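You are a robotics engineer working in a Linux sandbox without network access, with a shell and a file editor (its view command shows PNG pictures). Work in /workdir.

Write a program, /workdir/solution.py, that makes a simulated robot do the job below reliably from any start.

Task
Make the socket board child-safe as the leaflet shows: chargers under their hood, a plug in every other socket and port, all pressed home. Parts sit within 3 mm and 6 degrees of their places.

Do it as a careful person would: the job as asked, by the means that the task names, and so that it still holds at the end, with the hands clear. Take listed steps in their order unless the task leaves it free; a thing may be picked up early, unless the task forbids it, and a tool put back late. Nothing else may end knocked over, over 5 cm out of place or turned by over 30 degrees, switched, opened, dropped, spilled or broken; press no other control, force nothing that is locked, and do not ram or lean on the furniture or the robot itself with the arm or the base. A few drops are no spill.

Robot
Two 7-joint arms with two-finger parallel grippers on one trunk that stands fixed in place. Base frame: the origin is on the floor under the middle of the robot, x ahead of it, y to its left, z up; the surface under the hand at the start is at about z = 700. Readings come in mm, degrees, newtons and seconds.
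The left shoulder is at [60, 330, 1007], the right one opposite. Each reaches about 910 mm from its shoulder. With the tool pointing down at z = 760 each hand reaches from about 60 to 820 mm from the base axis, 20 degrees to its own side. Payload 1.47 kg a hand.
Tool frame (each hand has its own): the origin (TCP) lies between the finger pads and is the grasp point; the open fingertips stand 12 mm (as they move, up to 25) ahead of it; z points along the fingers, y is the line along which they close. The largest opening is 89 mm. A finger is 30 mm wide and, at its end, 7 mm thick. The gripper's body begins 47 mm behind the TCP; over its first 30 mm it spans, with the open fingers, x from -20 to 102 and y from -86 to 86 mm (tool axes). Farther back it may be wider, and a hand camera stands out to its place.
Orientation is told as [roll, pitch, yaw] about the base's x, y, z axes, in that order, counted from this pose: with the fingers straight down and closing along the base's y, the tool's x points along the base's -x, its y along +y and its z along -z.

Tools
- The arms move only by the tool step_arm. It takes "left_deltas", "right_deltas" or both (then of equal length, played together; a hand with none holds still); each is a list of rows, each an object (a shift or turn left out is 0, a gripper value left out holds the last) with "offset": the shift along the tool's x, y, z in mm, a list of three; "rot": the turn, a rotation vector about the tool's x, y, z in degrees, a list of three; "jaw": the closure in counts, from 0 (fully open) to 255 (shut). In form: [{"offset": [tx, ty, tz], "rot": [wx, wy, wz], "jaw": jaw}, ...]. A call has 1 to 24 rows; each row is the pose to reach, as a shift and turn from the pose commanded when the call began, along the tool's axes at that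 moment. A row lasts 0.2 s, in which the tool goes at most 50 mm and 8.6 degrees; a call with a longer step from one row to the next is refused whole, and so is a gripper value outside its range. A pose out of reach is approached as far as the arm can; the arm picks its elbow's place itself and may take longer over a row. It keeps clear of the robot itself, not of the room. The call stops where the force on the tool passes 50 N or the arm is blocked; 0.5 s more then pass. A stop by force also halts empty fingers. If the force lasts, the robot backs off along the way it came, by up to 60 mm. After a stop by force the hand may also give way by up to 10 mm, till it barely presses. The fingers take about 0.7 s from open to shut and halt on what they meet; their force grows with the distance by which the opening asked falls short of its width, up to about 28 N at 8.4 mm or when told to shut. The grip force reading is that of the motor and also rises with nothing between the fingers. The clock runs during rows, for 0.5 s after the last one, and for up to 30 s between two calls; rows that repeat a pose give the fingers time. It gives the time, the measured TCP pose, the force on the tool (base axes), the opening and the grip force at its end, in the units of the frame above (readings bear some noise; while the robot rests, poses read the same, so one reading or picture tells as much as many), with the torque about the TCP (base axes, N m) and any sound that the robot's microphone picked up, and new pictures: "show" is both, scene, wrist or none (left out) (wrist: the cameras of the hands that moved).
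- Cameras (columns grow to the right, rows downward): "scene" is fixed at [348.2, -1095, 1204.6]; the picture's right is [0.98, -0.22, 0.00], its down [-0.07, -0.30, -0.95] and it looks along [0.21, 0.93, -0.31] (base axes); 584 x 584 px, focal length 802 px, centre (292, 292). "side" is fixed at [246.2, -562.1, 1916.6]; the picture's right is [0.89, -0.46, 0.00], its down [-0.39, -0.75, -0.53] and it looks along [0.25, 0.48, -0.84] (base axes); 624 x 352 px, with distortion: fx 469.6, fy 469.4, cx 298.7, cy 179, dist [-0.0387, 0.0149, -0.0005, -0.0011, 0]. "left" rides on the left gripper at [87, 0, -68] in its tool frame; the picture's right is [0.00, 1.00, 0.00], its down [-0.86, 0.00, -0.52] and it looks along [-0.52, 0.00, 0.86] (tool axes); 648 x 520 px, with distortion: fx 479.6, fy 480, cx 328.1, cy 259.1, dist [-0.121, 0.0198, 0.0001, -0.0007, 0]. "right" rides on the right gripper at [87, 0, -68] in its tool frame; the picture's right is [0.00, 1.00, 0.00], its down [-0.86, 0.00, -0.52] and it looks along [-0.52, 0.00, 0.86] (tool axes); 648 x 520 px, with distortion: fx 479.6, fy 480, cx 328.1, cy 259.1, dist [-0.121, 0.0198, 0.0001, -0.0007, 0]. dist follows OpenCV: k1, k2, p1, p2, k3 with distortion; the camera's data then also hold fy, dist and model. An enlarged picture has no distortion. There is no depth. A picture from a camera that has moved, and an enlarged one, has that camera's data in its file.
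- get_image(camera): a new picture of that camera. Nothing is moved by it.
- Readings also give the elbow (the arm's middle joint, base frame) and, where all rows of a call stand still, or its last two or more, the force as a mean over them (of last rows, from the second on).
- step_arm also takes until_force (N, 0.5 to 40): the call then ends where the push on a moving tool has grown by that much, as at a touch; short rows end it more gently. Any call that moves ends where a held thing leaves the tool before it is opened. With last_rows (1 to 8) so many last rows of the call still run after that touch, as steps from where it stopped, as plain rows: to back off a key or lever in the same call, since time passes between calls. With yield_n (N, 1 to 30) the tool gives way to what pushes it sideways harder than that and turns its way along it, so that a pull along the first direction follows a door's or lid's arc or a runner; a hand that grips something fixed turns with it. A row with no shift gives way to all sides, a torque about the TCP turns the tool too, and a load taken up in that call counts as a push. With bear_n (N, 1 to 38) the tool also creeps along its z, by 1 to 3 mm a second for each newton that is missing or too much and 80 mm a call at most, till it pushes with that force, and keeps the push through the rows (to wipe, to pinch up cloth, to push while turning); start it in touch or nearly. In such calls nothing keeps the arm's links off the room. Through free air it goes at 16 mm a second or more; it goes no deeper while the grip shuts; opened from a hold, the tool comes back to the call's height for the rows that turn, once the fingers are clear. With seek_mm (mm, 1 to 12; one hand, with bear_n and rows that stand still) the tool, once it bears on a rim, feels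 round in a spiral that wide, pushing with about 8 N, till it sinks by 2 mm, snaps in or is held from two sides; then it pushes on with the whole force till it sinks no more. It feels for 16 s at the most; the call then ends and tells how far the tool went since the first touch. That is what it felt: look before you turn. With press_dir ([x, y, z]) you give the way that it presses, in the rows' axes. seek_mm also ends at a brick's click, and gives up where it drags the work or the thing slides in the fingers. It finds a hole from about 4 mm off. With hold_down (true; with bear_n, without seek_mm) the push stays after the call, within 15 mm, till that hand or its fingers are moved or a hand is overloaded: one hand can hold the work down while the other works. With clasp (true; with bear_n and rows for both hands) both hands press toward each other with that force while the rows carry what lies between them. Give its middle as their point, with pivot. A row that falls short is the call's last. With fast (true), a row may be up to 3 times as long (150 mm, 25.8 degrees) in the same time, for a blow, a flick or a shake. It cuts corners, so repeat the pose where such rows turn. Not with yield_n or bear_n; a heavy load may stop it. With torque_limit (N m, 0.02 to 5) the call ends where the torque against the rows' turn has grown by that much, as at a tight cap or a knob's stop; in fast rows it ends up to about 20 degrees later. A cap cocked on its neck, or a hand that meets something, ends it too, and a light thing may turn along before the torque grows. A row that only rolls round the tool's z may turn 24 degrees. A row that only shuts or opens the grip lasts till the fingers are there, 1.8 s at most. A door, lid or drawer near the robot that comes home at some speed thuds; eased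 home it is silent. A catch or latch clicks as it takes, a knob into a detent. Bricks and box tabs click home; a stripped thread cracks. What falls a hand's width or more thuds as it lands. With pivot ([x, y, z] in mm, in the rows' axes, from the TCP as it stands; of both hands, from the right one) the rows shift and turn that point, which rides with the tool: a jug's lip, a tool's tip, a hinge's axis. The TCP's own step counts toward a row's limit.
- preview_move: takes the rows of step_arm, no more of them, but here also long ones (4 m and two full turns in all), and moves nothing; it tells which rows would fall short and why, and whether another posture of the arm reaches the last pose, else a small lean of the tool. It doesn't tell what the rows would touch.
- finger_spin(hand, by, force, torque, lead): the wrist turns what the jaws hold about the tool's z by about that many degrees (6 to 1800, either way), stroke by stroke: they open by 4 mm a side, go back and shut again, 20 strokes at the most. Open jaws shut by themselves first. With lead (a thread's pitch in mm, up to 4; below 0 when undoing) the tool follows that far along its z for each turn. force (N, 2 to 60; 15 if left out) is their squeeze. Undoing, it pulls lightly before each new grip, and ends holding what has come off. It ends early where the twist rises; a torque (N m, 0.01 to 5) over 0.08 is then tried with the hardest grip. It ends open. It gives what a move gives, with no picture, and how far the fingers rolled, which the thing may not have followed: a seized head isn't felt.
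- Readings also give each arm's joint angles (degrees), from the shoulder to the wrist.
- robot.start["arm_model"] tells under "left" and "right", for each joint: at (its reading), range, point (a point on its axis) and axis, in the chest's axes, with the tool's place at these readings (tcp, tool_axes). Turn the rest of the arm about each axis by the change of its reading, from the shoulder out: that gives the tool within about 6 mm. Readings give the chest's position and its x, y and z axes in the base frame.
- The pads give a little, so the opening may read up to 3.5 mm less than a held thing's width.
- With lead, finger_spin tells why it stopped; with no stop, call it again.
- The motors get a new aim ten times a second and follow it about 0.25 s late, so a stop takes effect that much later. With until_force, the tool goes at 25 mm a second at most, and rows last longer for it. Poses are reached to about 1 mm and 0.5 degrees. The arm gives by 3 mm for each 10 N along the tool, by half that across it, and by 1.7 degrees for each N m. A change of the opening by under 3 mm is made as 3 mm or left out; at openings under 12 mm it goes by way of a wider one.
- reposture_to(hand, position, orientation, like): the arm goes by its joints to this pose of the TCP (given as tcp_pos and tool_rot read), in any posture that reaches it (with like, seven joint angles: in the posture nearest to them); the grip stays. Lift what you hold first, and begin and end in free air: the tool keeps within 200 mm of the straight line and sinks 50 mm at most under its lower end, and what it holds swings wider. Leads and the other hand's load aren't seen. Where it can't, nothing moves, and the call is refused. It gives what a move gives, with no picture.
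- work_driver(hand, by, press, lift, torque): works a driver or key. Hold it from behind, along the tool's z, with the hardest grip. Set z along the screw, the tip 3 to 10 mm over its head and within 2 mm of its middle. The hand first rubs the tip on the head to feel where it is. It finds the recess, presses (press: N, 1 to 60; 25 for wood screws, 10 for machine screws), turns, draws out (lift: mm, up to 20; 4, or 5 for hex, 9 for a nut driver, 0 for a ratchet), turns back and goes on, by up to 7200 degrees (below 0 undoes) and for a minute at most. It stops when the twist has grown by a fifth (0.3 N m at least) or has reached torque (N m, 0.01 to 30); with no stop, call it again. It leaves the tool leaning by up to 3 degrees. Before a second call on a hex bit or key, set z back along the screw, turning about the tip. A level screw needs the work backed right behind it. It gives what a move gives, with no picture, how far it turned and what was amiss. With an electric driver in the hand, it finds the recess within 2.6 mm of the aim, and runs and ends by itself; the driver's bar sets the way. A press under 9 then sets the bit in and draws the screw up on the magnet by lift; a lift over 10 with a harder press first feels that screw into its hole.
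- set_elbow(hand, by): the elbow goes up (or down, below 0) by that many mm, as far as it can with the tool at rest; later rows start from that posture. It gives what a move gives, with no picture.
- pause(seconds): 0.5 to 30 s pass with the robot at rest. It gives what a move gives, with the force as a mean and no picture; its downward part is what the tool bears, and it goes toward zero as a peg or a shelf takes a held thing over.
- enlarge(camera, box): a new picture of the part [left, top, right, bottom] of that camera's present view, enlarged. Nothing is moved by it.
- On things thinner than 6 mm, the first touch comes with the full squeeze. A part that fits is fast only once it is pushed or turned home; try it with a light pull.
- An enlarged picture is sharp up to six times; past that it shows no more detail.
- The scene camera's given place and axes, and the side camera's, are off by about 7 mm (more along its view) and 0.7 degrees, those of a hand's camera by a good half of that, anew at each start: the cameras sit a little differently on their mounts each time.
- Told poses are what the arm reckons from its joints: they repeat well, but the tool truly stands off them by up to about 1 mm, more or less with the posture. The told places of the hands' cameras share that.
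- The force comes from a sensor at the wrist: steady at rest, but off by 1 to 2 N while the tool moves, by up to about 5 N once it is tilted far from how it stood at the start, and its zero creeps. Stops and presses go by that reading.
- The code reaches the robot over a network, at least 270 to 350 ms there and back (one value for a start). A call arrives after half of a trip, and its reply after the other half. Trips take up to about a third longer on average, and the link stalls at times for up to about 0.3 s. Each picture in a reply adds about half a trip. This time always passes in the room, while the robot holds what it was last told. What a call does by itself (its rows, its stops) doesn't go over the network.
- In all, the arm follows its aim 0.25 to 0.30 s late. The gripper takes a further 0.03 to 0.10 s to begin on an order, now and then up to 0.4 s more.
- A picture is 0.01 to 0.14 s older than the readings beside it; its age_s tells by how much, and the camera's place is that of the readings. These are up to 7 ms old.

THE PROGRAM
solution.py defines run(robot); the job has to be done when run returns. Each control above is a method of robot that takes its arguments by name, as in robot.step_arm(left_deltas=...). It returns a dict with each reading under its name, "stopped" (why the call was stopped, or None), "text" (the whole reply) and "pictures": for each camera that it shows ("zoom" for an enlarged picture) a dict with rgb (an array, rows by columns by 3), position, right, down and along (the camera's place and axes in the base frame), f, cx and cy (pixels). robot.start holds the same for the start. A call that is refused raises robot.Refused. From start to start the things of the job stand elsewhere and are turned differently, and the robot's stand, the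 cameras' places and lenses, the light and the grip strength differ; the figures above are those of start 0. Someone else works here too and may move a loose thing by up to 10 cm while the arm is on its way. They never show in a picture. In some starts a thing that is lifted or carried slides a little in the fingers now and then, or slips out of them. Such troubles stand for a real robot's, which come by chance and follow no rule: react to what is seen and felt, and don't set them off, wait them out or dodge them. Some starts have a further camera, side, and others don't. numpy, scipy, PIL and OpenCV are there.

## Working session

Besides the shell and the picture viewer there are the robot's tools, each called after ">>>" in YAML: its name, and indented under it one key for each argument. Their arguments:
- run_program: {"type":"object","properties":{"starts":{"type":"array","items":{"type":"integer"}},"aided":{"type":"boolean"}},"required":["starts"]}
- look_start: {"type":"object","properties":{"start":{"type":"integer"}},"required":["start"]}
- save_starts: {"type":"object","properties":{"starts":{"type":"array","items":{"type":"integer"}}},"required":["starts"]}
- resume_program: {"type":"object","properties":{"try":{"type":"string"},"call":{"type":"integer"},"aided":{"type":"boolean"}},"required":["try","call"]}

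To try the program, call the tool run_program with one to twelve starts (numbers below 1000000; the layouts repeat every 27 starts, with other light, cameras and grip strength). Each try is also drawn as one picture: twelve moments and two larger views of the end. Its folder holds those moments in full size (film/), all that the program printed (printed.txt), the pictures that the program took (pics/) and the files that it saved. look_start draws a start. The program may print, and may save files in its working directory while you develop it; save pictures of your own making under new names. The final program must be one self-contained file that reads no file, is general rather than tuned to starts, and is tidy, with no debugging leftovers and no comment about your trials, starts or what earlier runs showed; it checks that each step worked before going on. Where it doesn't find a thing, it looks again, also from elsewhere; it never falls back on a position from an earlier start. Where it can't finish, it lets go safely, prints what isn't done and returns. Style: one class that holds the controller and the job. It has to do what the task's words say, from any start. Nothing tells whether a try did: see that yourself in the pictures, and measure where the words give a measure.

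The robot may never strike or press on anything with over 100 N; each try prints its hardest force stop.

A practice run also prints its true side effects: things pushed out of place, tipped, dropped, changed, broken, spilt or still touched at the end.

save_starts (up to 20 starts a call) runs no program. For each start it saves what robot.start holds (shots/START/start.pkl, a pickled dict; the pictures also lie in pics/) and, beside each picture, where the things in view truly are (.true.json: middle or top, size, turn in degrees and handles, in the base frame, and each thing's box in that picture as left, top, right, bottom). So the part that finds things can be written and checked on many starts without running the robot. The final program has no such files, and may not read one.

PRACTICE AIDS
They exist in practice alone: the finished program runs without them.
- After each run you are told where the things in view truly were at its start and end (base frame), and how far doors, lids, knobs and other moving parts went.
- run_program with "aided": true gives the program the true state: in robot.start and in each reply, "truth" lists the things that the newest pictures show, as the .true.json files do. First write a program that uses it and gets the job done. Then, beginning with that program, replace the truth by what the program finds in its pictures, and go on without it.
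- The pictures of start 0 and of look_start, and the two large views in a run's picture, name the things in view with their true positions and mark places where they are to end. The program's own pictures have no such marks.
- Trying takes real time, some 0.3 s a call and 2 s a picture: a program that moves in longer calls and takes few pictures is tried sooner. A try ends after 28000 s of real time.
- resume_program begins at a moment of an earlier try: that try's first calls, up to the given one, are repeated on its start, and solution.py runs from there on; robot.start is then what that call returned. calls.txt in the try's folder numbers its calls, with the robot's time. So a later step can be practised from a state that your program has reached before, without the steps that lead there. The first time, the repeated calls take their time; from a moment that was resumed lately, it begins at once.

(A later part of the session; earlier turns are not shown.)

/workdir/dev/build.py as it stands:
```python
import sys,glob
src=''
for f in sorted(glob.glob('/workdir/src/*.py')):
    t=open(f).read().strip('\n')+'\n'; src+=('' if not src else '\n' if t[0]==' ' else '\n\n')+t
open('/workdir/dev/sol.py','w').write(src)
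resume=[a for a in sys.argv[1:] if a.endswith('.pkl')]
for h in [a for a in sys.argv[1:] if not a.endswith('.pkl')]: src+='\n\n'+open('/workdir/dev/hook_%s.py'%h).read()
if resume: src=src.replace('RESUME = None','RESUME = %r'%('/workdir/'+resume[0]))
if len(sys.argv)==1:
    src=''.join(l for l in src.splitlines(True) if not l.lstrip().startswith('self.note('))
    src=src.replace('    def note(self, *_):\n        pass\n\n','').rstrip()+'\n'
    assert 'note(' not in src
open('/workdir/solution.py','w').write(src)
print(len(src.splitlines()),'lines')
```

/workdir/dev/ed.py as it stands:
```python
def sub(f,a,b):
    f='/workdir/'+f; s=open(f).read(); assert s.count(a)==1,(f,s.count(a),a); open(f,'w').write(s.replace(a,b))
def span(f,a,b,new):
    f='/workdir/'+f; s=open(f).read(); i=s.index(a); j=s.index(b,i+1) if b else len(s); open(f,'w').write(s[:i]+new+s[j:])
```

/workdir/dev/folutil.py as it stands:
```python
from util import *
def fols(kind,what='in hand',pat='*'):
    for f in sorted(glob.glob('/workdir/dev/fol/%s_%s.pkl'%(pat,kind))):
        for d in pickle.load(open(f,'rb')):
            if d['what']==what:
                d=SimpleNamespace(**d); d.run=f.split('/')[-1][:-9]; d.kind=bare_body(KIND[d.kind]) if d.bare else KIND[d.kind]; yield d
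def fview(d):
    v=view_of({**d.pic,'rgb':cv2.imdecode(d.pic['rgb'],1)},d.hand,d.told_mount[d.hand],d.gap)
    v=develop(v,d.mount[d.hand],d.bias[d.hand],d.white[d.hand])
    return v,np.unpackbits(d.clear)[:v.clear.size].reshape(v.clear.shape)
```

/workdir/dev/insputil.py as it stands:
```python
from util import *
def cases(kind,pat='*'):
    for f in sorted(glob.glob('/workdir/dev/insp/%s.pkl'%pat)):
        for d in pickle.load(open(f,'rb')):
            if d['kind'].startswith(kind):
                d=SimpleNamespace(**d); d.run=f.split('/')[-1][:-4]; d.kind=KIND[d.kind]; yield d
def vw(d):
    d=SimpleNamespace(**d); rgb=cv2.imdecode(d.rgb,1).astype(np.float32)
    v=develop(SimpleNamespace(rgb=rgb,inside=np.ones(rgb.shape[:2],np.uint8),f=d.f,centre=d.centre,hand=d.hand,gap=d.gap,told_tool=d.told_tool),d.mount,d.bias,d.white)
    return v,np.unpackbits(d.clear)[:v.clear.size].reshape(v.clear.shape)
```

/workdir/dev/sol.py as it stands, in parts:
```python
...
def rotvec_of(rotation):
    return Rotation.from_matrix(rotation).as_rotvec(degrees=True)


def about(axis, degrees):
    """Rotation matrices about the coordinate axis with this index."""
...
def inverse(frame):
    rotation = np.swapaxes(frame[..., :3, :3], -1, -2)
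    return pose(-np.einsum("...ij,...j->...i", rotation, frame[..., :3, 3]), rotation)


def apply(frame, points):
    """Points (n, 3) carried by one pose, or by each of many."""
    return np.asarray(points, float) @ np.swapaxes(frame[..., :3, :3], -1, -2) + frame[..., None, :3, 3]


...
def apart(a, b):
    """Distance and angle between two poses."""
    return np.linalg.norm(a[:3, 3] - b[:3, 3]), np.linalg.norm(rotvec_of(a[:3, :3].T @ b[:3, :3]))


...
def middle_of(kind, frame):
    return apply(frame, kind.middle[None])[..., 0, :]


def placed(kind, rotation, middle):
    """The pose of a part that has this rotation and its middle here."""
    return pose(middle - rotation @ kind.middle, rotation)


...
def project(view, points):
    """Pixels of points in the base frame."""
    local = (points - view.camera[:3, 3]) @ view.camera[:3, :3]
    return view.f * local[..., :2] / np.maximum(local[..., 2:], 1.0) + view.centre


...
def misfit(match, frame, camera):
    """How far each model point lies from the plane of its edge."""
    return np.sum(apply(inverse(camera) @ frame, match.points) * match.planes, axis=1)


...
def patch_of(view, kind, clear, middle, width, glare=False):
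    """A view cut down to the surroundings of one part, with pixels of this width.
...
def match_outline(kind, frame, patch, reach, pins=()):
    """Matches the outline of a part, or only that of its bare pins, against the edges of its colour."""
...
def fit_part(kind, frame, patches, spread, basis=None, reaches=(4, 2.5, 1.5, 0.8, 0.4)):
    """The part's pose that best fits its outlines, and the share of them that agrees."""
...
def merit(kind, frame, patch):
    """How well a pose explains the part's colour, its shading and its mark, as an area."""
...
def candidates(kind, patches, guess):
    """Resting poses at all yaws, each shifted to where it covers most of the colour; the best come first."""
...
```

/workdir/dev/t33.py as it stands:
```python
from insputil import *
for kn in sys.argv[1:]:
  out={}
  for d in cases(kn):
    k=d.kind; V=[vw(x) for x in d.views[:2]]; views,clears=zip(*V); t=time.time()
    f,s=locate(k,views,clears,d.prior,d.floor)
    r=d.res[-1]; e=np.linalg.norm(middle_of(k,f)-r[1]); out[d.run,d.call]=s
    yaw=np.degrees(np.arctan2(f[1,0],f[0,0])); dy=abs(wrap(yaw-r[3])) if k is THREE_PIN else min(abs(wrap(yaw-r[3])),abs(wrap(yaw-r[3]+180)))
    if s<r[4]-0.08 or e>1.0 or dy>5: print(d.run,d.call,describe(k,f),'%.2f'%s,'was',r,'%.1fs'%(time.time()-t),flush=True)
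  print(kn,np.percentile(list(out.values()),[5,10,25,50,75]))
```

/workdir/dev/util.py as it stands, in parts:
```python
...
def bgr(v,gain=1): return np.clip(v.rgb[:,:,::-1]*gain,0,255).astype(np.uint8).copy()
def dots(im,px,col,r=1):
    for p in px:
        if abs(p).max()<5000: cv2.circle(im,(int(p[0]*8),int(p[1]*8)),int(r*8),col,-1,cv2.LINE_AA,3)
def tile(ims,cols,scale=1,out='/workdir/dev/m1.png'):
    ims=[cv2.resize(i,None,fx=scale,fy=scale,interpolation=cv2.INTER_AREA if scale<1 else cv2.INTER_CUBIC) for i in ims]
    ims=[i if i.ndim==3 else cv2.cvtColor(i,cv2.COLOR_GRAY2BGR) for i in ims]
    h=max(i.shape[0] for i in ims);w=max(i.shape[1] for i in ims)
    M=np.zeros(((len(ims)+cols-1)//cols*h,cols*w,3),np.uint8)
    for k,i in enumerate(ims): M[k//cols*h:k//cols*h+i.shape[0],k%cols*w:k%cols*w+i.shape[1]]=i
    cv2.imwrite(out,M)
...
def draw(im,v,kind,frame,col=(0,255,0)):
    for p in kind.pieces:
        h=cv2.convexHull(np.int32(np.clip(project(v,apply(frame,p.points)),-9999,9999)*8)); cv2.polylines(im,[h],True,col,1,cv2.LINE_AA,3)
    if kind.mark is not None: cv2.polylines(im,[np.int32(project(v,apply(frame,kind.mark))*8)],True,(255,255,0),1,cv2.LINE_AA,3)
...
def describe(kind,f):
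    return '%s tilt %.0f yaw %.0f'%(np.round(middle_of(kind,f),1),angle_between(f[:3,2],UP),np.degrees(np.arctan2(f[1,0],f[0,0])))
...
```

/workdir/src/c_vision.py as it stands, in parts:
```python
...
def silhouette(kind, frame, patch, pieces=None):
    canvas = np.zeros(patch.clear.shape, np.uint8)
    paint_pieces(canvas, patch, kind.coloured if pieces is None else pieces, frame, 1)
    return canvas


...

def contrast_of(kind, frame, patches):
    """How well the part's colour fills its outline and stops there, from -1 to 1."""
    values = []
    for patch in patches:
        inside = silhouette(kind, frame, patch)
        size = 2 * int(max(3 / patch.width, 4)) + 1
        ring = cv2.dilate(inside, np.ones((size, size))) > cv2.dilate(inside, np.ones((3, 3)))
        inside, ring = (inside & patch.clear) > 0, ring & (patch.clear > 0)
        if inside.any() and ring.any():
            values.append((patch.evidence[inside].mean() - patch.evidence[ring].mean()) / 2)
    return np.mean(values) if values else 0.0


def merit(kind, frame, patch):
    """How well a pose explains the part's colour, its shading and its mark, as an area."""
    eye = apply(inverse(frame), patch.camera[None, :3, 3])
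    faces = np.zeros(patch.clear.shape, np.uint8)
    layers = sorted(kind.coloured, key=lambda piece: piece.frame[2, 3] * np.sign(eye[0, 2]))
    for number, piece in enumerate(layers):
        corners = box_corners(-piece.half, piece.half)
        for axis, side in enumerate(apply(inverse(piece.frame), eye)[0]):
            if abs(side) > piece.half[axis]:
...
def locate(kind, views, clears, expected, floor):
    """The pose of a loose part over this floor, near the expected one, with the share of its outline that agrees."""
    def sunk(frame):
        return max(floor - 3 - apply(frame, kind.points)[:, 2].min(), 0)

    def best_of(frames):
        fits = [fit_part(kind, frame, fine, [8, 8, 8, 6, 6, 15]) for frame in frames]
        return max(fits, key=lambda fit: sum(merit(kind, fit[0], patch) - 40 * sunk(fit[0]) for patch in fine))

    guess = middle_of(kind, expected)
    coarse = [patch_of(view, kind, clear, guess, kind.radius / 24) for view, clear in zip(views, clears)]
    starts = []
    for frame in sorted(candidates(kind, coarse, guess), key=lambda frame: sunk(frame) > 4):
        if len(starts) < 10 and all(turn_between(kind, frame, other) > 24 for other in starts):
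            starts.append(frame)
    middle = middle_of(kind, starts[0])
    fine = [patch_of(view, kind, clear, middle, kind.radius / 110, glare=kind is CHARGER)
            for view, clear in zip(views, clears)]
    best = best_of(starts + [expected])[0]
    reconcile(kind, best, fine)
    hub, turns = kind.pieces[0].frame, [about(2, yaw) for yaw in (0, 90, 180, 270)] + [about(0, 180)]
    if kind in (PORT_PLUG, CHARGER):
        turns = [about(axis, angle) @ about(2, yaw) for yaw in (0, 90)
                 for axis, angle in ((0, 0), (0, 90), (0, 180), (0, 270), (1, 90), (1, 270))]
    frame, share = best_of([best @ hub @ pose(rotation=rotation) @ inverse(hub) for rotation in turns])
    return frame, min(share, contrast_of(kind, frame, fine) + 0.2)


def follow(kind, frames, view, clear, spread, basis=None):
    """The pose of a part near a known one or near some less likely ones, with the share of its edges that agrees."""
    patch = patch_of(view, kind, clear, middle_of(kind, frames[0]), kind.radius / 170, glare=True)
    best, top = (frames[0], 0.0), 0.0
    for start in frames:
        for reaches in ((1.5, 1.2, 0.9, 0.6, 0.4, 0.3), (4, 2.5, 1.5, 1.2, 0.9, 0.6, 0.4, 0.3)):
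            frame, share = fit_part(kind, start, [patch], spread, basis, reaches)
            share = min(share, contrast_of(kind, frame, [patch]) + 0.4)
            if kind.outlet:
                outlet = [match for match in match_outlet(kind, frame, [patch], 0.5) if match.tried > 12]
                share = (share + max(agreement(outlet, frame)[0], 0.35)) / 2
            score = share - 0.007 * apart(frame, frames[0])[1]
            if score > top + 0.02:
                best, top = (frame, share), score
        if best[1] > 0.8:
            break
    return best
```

View /workdir/dev/m1.png

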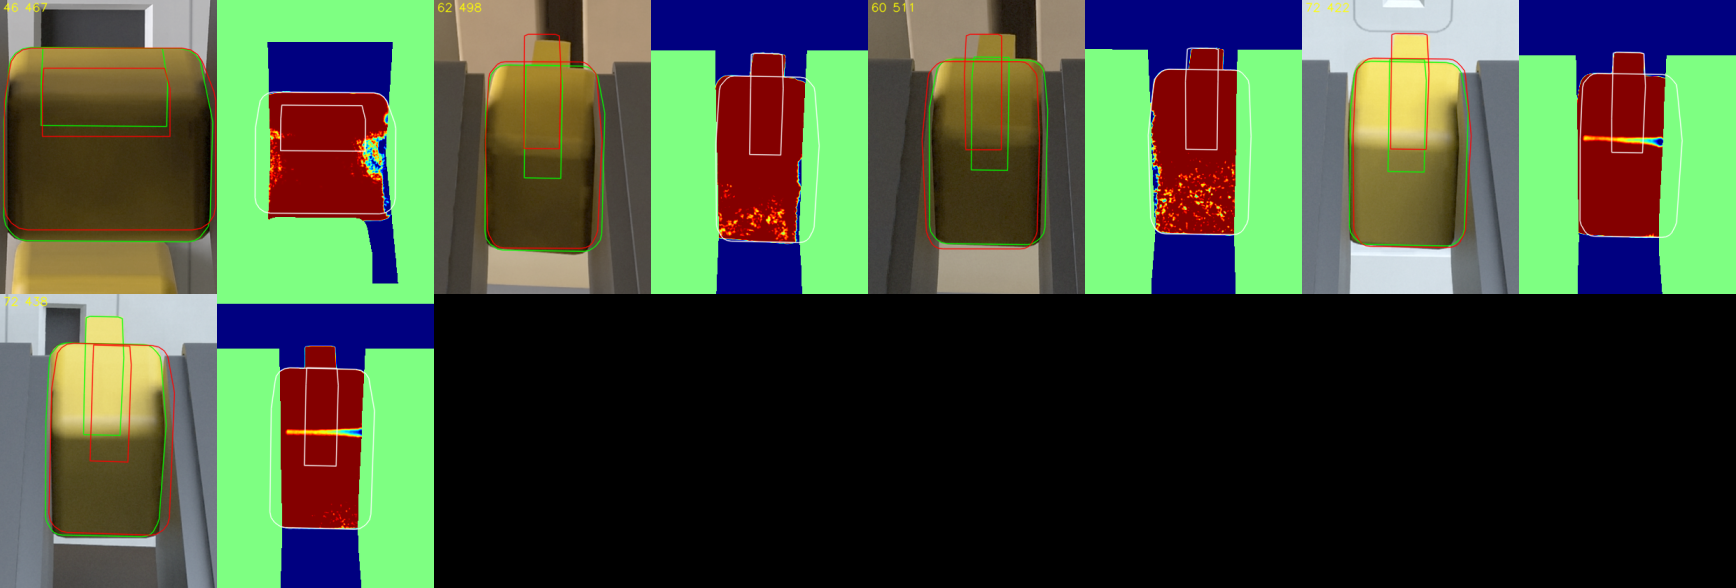

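```bash
cd /workdir/dev && python - <<'EOF'
from ed import *
sub('src/c_vision.py','''            share = min(share, contrast_of(kind, frame, [patch]) + 0.4)
''','''            contrast = contrast_of(kind, frame, [patch])
            share = min(share, contrast + 0.4)
''')
sub('src/c_vision.py','''            score = share - 0.007 * apart(frame, frames[0])[1]
''','''            score = share + 2 * contrast - 0.007 * apart(frame, frames[0])[1]
''')
EOF
python build.py log trace
cat > t35.py <<'EOF'
from folutil import *
for kn in sys.argv[1:]:
  for what in ('in hand','before the grasp','seated'):
    n=0; t=time.time()
    for d in fols(kn,what):
        n+=1
        if d.result[1]>0.8 and apart(d.result[0],d.frames[0])[1]<3 and n%4: continue
        v,c=fview(d); f,s=follow(d.kind,d.frames,v,c,d.spread,d.basis); a=apart(f,d.result[0])
        if a[0]>0.8 or a[1]>2: print(what,d.run,d.call,'old %.2f (%.1f %.1f)'%(d.result[1],*apart(d.result[0],d.frames[0])),'new %.2f (%.1f %.1f)'%(s,*apart(f,d.frames[0])),flush=True)
    print('--',kn,what,n,'%.0fs'%(time.time()-t),flush=True)
EOF
(python t35.py port two- hood > o1.txt & python t35.py thre char > o2.txt; wait); cat o1.txt o2.txt
cat > t36.py <<'EOF'
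from insputil import *
d=[d for d in cases('three','031_start60') if d.call==49][0]; k=d.kind; print(describe(k,d.prior),d.floor)
V=[vw(x) for x in d.views]; ims=[]
for sel in ((0,1),(0,1,2),(1,2,3)):
    views,clears=zip(*[V[i] for i in sel]); f,s=locate(k,views,clears,d.prior,d.floor); print(describe(k,f),s)
    for v,c in V:
        im=bgr(v); draw(im,v,k,f); ims.append(im)
tile(ims,4,0.55)
EOF
python t36.py
```

```text
2260 lines
in hand 029_start62 498 old 0.93 (3.6 21.0) new 0.76 (1.4 1.6)
in hand 029_start62 572 old 0.64 (1.1 0.3) new 0.65 (3.2 0.2)
in hand 030_start57 494 old 0.99 (1.0 4.2) new 0.96 (0.6 3.0)
in hand 030_start58 484 old 1.00 (1.4 0.7) new 0.96 (2.3 0.7)
in hand 031_start60 511 old 0.95 (2.1 18.7) new 0.79 (1.2 2.1)
in hand 031_start60 629 old 0.67 (1.2 1.7) new 0.54 (4.0 24.1)
in hand 031_start72 418 old 0.73 (1.7 1.8) new 0.75 (2.3 1.5)
in hand 031_start72 422 old 0.94 (1.8 17.4) new 0.72 (2.8 0.9)
in hand 031_start72 438 old 1.00 (3.6 20.7) new 0.84 (2.9 10.6)
-- port in hand 307 29s
before the grasp 029_start49 545 old 0.83 (1.0 1.8) new 0.81 (0.5 0.8)
-- port before the grasp 99 4s
-- port seated 93 3s
-- two- in hand 214 6s
-- two- before the grasp 73 2s
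-- two- seated 69 2s
-- hood in hand 108 3s
-- hood before the grasp 44 1s
seated 027_start43 658 old 0.44 (1.0 1.9) new 0.38 (1.9 0.7)
-- hood seated 26 1s
-- thre in hand 497 14s
-- thre before the grasp 188 5s
-- thre seated 145 4s
in hand 029_start62 705 old 0.73 (1.0 0.2) new 0.58 (6.3 2.2)
in hand 030_start56 617 old 0.79 (0.2 0.1) new 0.76 (4.6 9.3)
in hand 031_start61 598 old 0.79 (11.5 5.8) new 0.73 (3.8 1.3)
in hand 031_start64 635 old 0.71 (0.1 0.1) new 0.31 (17.5 24.2)
-- char in hand 222 49s
-- char before the grasp 71 2s
seated 030_start55 697 old 0.64 (4.0 1.3) new 0.56 (0.8 0.4)
seated 031_start65 665 old 0.67 (5.3 0.4) new 0.59 (0.2 0.6)
-- char seated 71 3s
[576.9 487.1 741.5] tilt 0 yaw -81 701.51465
[572.2 487.4 714.9] tilt 175 yaw 7 0.39473684210526316
[572.5 487.7 713.8] tilt 177 yaw 7 0.44680851063829785
[572.6 488.1 720.1] tilt 1 yaw -172 0.7969151670951157
```

View /workdir/dev/m1.png

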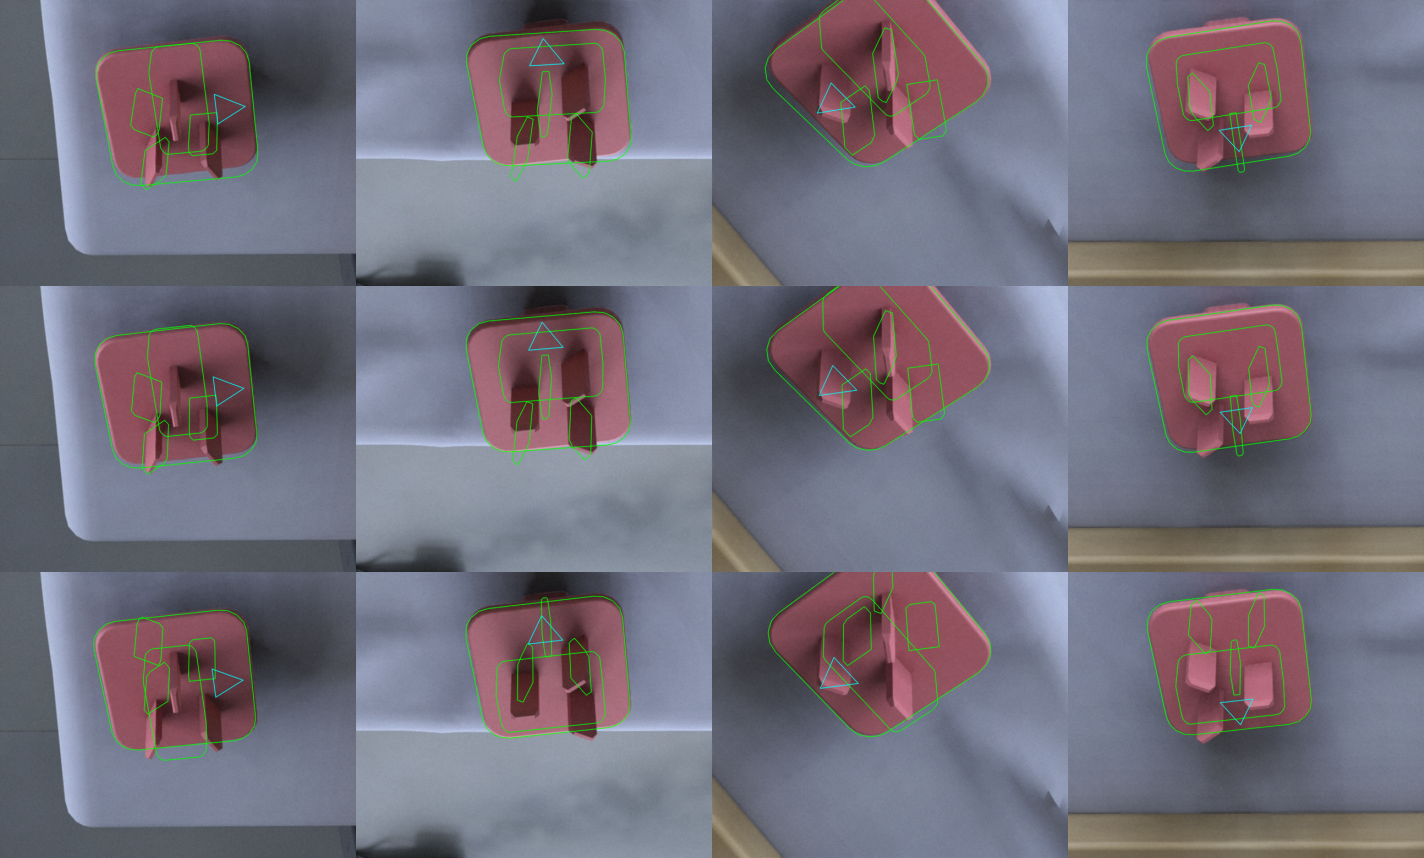

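```bash
cd /workdir/dev && cat > t36.py <<'EOF'
from insputil import *
d=[d for d in cases('three','031_start60') if d.call==49][0]; k=d.kind
V=[vw(x) for x in d.views]
for sel in ((0,1),(1,2,3)):
    views,clears=zip(*[V[i] for i in sel]); guess=middle_of(k,d.prior)
    coarse=[patch_of(v,k,c,guess,k.radius/24) for v,c in zip(views,clears)]
    C=candidates(k,coarse,guess); print([describe(k,f) for f in C[:4]])
    m=np.array([572.5,488,712.]); fine=[patch_of(v,k,c,m,k.radius/110) for v,c in zip(views,clears)]
    for tilt,z in ((180,712),(0,722)):
      for yaw in (7,97,187,277):
        f,s=fit_part(k,placed(k,about(2,yaw)@about(0,tilt),np.array([572.5,488,z])),fine,[8,8,8,6,6,15])
        print('  ',describe(k,f),'%.2f'%s,[round(merit(k,f,p)) for p in fine],'low %.1f'%apply(f,k.points)[:,2].min())
from folutil import *
ims=[]
for run,call in (('031_start60',629),('031_start72',438),('029_start62',572)):
    d=[d for d in fols('port',pat=run) if d.call==call][0]; v,c=fview(d); k=d.kind; f,s=follow(k,d.frames,v,c,d.spread,d.basis)
    im=np.uint8((np.clip(v.rgb[:,:,::-1],0,255)/255)**.6*255).copy(); draw(im,v,k,f); draw(im,v,k,d.result[0],(0,0,255)); ims.append(im[40:480,100:550])
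    p=patch_of(v,k,c,middle_of(k,d.frames[0]),k.radius/170,glare=True); e=cv2.applyColorMap(np.uint8((p.evidence+1)*127),cv2.COLORMAP_JET); h=e.shape[0]//2; ims.append(e[h-220:h+220,h-225:h+225])
tile(ims,6,0.6)
EOF
python t36.py
```

```text
['[572.4 487.  719.8] tilt 0 yaw -75', '[572.4 487.  719.8] tilt 0 yaw 90', '[572.4 487.  719.8] tilt 0 yaw -90', '[572.7 487.2 720.8] tilt 0 yaw -165']
   [572.4 487.7 712.7] tilt 179 yaw 8 0.77 [1147, 1169] low 700.5
   [572.4 487.6 712.5] tilt 179 yaw 98 0.91 [1186, 1242] low 700.4
   [572.5 487.5 712.7] tilt 179 yaw -172 0.78 [1156, 1180] low 700.5
   [572.6 487.6 712.4] tilt 179 yaw -82 0.84 [1147, 1193] low 700.3
   [572.7 487.4 719.6] tilt 2 yaw 8 0.79 [1033, 1158] low 697.3
   [572.8 487.6 719.4] tilt 1 yaw 98 0.80 [1155, 1046] low 697.2
   [572.6 487.6 719.6] tilt 2 yaw -172 0.79 [1032, 1067] low 697.5
   [572.5 487.6 719.4] tilt 1 yaw -82 0.80 [1065, 1049] low 697.3
['[573.  487.3 721.5] tilt 0 yaw 15', '[573.  487.3 721.5] tilt 0 yaw -165', '[573.7 487.2 720.4] tilt 0 yaw 0', '[573.4 488.1 721.5] tilt 0 yaw 180']
   [572.7 487.9 712.8] tilt 179 yaw 8 0.73 [1154, 1087, 1187] low 700.7
   [572.6 487.7 712.7] tilt 179 yaw 98 0.78 [1240, 1100, 1213] low 700.6
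   [572.7 487.7 712.7] tilt 179 yaw -172 0.71 [1170, 1084, 1170] low 700.6
   [572.9 487.8 712.6] tilt 179 yaw -82 0.74 [1188, 1089, 1172] low 700.6
   [572.7 487.6 719.7] tilt 1 yaw 8 0.71 [1150, 994, 1085] low 697.6
   [572.8 487.8 719.6] tilt 1 yaw 98 0.69 [1031, 990, 1071] low 697.5
   [572.6 487.9 719.7] tilt 0 yaw -172 0.72 [1061, 1058, 1174] low 697.7
   [572.6 487.7 719.6] tilt 1 yaw -82 0.69 [1033, 1068, 1066] low 697.5
```

View /workdir/dev/m1.png

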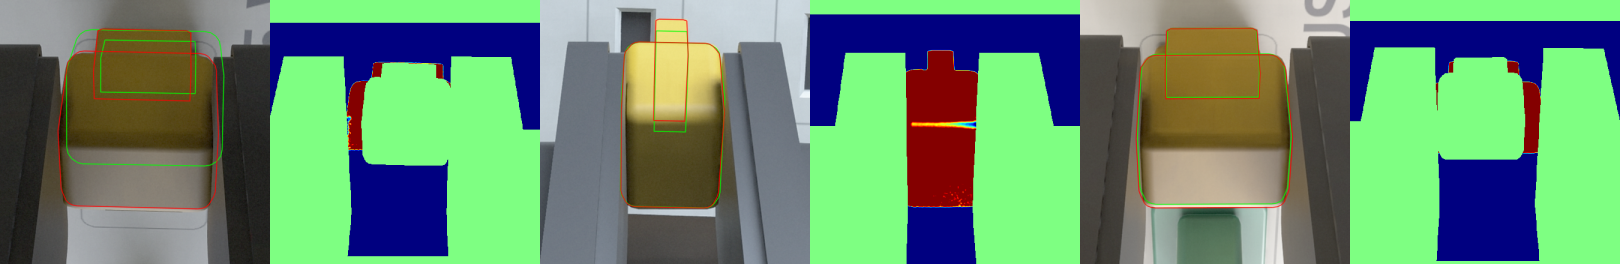

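```bash
cd /workdir/dev && python - <<'EOF'
from ed import *
span('src/c_vision.py','def contrast_of(','def merit(','''def colour_round(kind, frame, patch):
    """The evidence of the part's colour within its outline and in a band outside it."""
    inside = silhouette(kind, frame, patch)
    size = 2 * int(max(3 / patch.width, 4)) + 1
    band = cv2.dilate(inside, np.ones((size, size))) > cv2.dilate(inside, np.ones((3, 3)))
    return patch.evidence[(inside & patch.clear) > 0], patch.evidence[band & (patch.clear > 0)]


def contrast_of(kind, frame, patches):
    """How well the part's colour fills its outline and stops there, from -1 to 1."""
    pairs = (colour_round(kind, frame, patch) for patch in patches)
    values = [(inside.mean() - band.mean()) / 2 for inside, band in pairs if inside.size and band.size]
    return np.mean(values) if values else 0.0


def spill_of(kind, frame, patch):
    """The share of the band round a plug's outline that has its colour."""
    band = colour_round(kind, frame, patch)[1]
    return 0.0 if kind.outlet else np.sum(band > 0) / (band.size + 500)


''')
sub('src/c_vision.py','''            contrast = contrast_of(kind, frame, [patch])
            share = min(share, contrast + 0.4)
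''','''            share = min(share, contrast_of(kind, frame, [patch]) + 0.4)
''')
sub('src/c_vision.py','''            score = share + 2 * contrast - 0.007 * apart(frame, frames[0])[1]
''','''            score = share - 2.5 * spill_of(kind, frame, patch) - 0.007 * apart(frame, frames[0])[1]
''')
sub('src/c_vision.py','best, top = (frames[0], 0.0), 0.0','best, top = (frames[0], 0.0), -np.inf')
sub('src/c_vision.py','''    hub, turns = kind.pieces[0].frame, [about(2, yaw) for yaw in (0, 90, 180, 270)] + [about(0, 180)]
''','''    hub = max(kind.pieces, key=lambda piece: np.linalg.norm(piece.half)).frame
    turns = [about(0, flip) @ about(2, yaw) for flip in (0, 180) for yaw in (0, 90, 180, 270)]
''')
EOF
python build.py log trace
(python t35.py port two- hood thre char > o1.txt; python t33.py two hood >> o1.txt) & python t33.py three > o2.txt; wait; cat o1.txt o2.txt
```

```text
2268 lines
in hand 027_start46 463 old 0.90 (1.0 1.6) new 0.90 (2.0 5.3)
in hand 029_start62 498 old 0.93 (3.6 21.0) new 0.76 (1.4 1.6)
in hand 031_start60 511 old 0.95 (2.1 18.7) new 0.79 (1.2 2.1)
in hand 031_start72 422 old 0.94 (1.8 17.4) new 0.71 (2.4 12.1)
-- port in hand 307 28s
before the grasp 029_start49 545 old 0.83 (1.0 1.8) new 0.81 (0.5 0.8)
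-- port before the grasp 99 4s
-- port seated 93 3s
-- two- in hand 214 5s
-- two- before the grasp 73 2s
-- two- seated 69 1s
-- hood in hand 108 2s
-- hood before the grasp 44 1s
-- hood seated 26 1s
-- thre in hand 497 15s
-- thre before the grasp 188 5s
-- thre seated 145 4s
-- char in hand 222 41s
-- char before the grasp 71 2s
-- char seated 71 3s
two [0.82 0.84 0.87 0.9  0.93]
022_start35 776 [826.4  76.2 781.9] tilt 90 yaw -136 0.85 was (787, (826.4, 76.2, 781.8), 90, -173, 0.86) 0.5s
hood [0.81 0.83 0.9  0.92 0.94]
022_start28 89 [592.  537.3 712.9] tilt 131 yaw 89 0.95 was (95, (597.5, 538.8, 719.7), 43, -159, 0.25) 0.8s
024_start37 261 [845.5 277.9 751.1] tilt 62 yaw 135 0.00 was (270, (857.3, 284.6, 737.4), 62, 90, 0.0) 0.8s
024_start42 271 [727.7 300.4 733.7] tilt 66 yaw -35 0.10 was (282, (726.8, 300.6, 736.0), 64, -24, 0.04) 0.8s
027_start45 257 [890.7 272.6 756.8] tilt 62 yaw -90 0.00 was (266, (884.4, 260.5, 751.3), 44, -8, 0.0) 0.7s
027_start47 227 [745.6 397.  764. ] tilt 115 yaw -75 0.00 was (238, (747.9, 397.1, 762.4), 116, 58, 0.01) 0.7s
029_start51 241 [824.  429.6 761.1] tilt 66 yaw -48 0.01 was (252, (813.1, 430.3, 755.7), 62, 135, 0.0) 0.9s
029_start62 230 [568.9 411.9 737.4] tilt 65 yaw -135 0.00 was (239, (561.3, 396.1, 740.3), 115, -30, 0.0) 0.8s
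031_start60 49 [572.4 487.6 712.6] tilt 179 yaw 98 0.94 was (64, (572.6, 488.1, 720.1), 1, -172, 0.8) 0.8s
031_start67 231 [733.4  69.7 749.1] tilt 62 yaw -120 0.00 was (241, (728.9, 78.2, 756.6), 62, 107, 0.0) 0.9s
three [0.71 0.79 0.84 0.93 0.97]
```

```bash
cd /workdir/dev && cat > t37.py <<'EOF'
from folutil import *
ims=[]
for run,call in (('031_start72',418),('031_start72',422),('029_start62',498),('031_start60',511),('027_start46',463)):
    d=[d for d in fols('port',pat=run) if d.call==call][0]; v,c=fview(d); k=d.kind
    p=patch_of(v,k,c,middle_of(k,d.frames[0]),k.radius/170,glare=True)
    for reaches in ((1.5, 1.2, 0.9, 0.6, 0.4, 0.3), (4, 2.5, 1.5, 1.2, 0.9, 0.6, 0.4, 0.3)):
        f,s=fit_part(k,d.frames[0],[p],d.spread,d.basis,reaches); rel=inverse(d.basis)@f@inverse(d.frames[0])@d.basis
        print(run,call,'%.2f spill %.2f'%(s,spill_of(k,f,p)),rel[:3,3],rotvec_of(rel[:3,:3]))
    m=match_outline(k,f,p,0.3); e=misfit(m,f,p.camera); im=np.uint8(np.clip(p.light*60+200,0,255)); im=cv2.cvtColor(im,cv2.COLOR_GRAY2BGR); im[p.clear==0]//=2; im[...,2]=np.maximum(im[...,2],np.uint8((p.evidence>0)*200))
    draw(im,p,k,f,(255,255,255)); px=project(p,apply(f,m.points)); ok=abs(e)<2.5*m.sigma; dots(im,px[ok],(0,255,0),2); dots(im,px[~ok],(255,0,0),2); h=im.shape[0]//2; ims.append(im[h-200:h+200,h-160:h+160])
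tile(ims,5,1.1)
EOF
python t37.py
```

```text
031_start72 418 0.73 spill 0.02 [0.03 1.05 1.27] [-0.61 -1.68  0.37]
031_start72 418 0.72 spill 0.02 [0.04 1.05 1.26] [-0.6  -1.7   0.34]
031_start72 422 0.69 spill 0.06 [-1.23  0.2   1.43] [ 0.01 -0.23  0.38]
031_start72 422 0.69 spill 0.06 [-1.25  0.2   1.45] [ 0.01 -0.21  0.38]
029_start62 498 0.73 spill 0.03 [-0.67  0.81  0.18] [-0.74 -1.31  0.49]
029_start62 498 0.76 spill 0.03 [-0.68  0.86  0.18] [-0.81 -1.23  0.49]
031_start60 511 0.79 spill 0.01 [0.2  0.88 0.69] [-0.56 -2.04  0.32]
031_start60 511 0.79 spill 0.02 [0.19 0.88 0.69] [-0.55 -2.03  0.32]
027_start46 463 1.00 spill 0.02 [-0.67 -0.35  0.36] [ 0.02 -1.59  0.1 ]
027_start46 463 1.00 spill 0.00 [ 0.4  -0.6  -1.84] [0.03 5.3  0.04]
```

View /workdir/dev/m1.png

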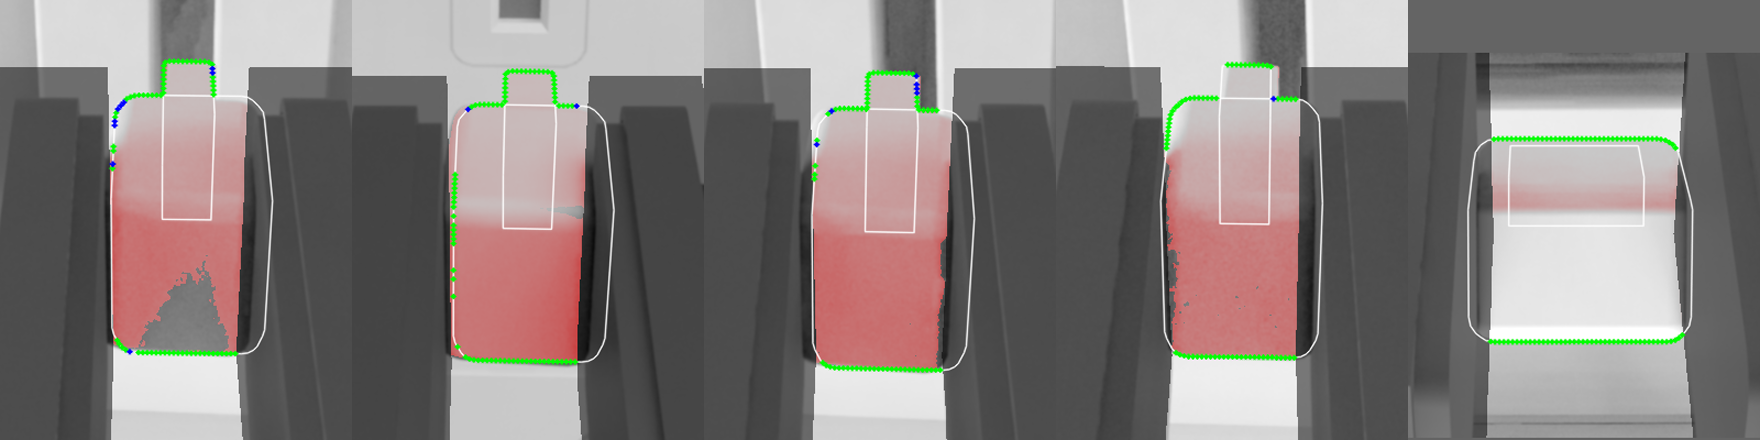

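```bash
cd /workdir; ls; wc -l src/*.py
```

```text
dev
pics
runs
shots
solution.py
src
start0
   226 src/a_geometry.py
   154 src/b_shapes.py
   505 src/c_vision.py
   114 src/d_map.py
   374 src/e_plan.py
   335 src/f_job.py
   431 src/g_handle.py
  2139 total
```

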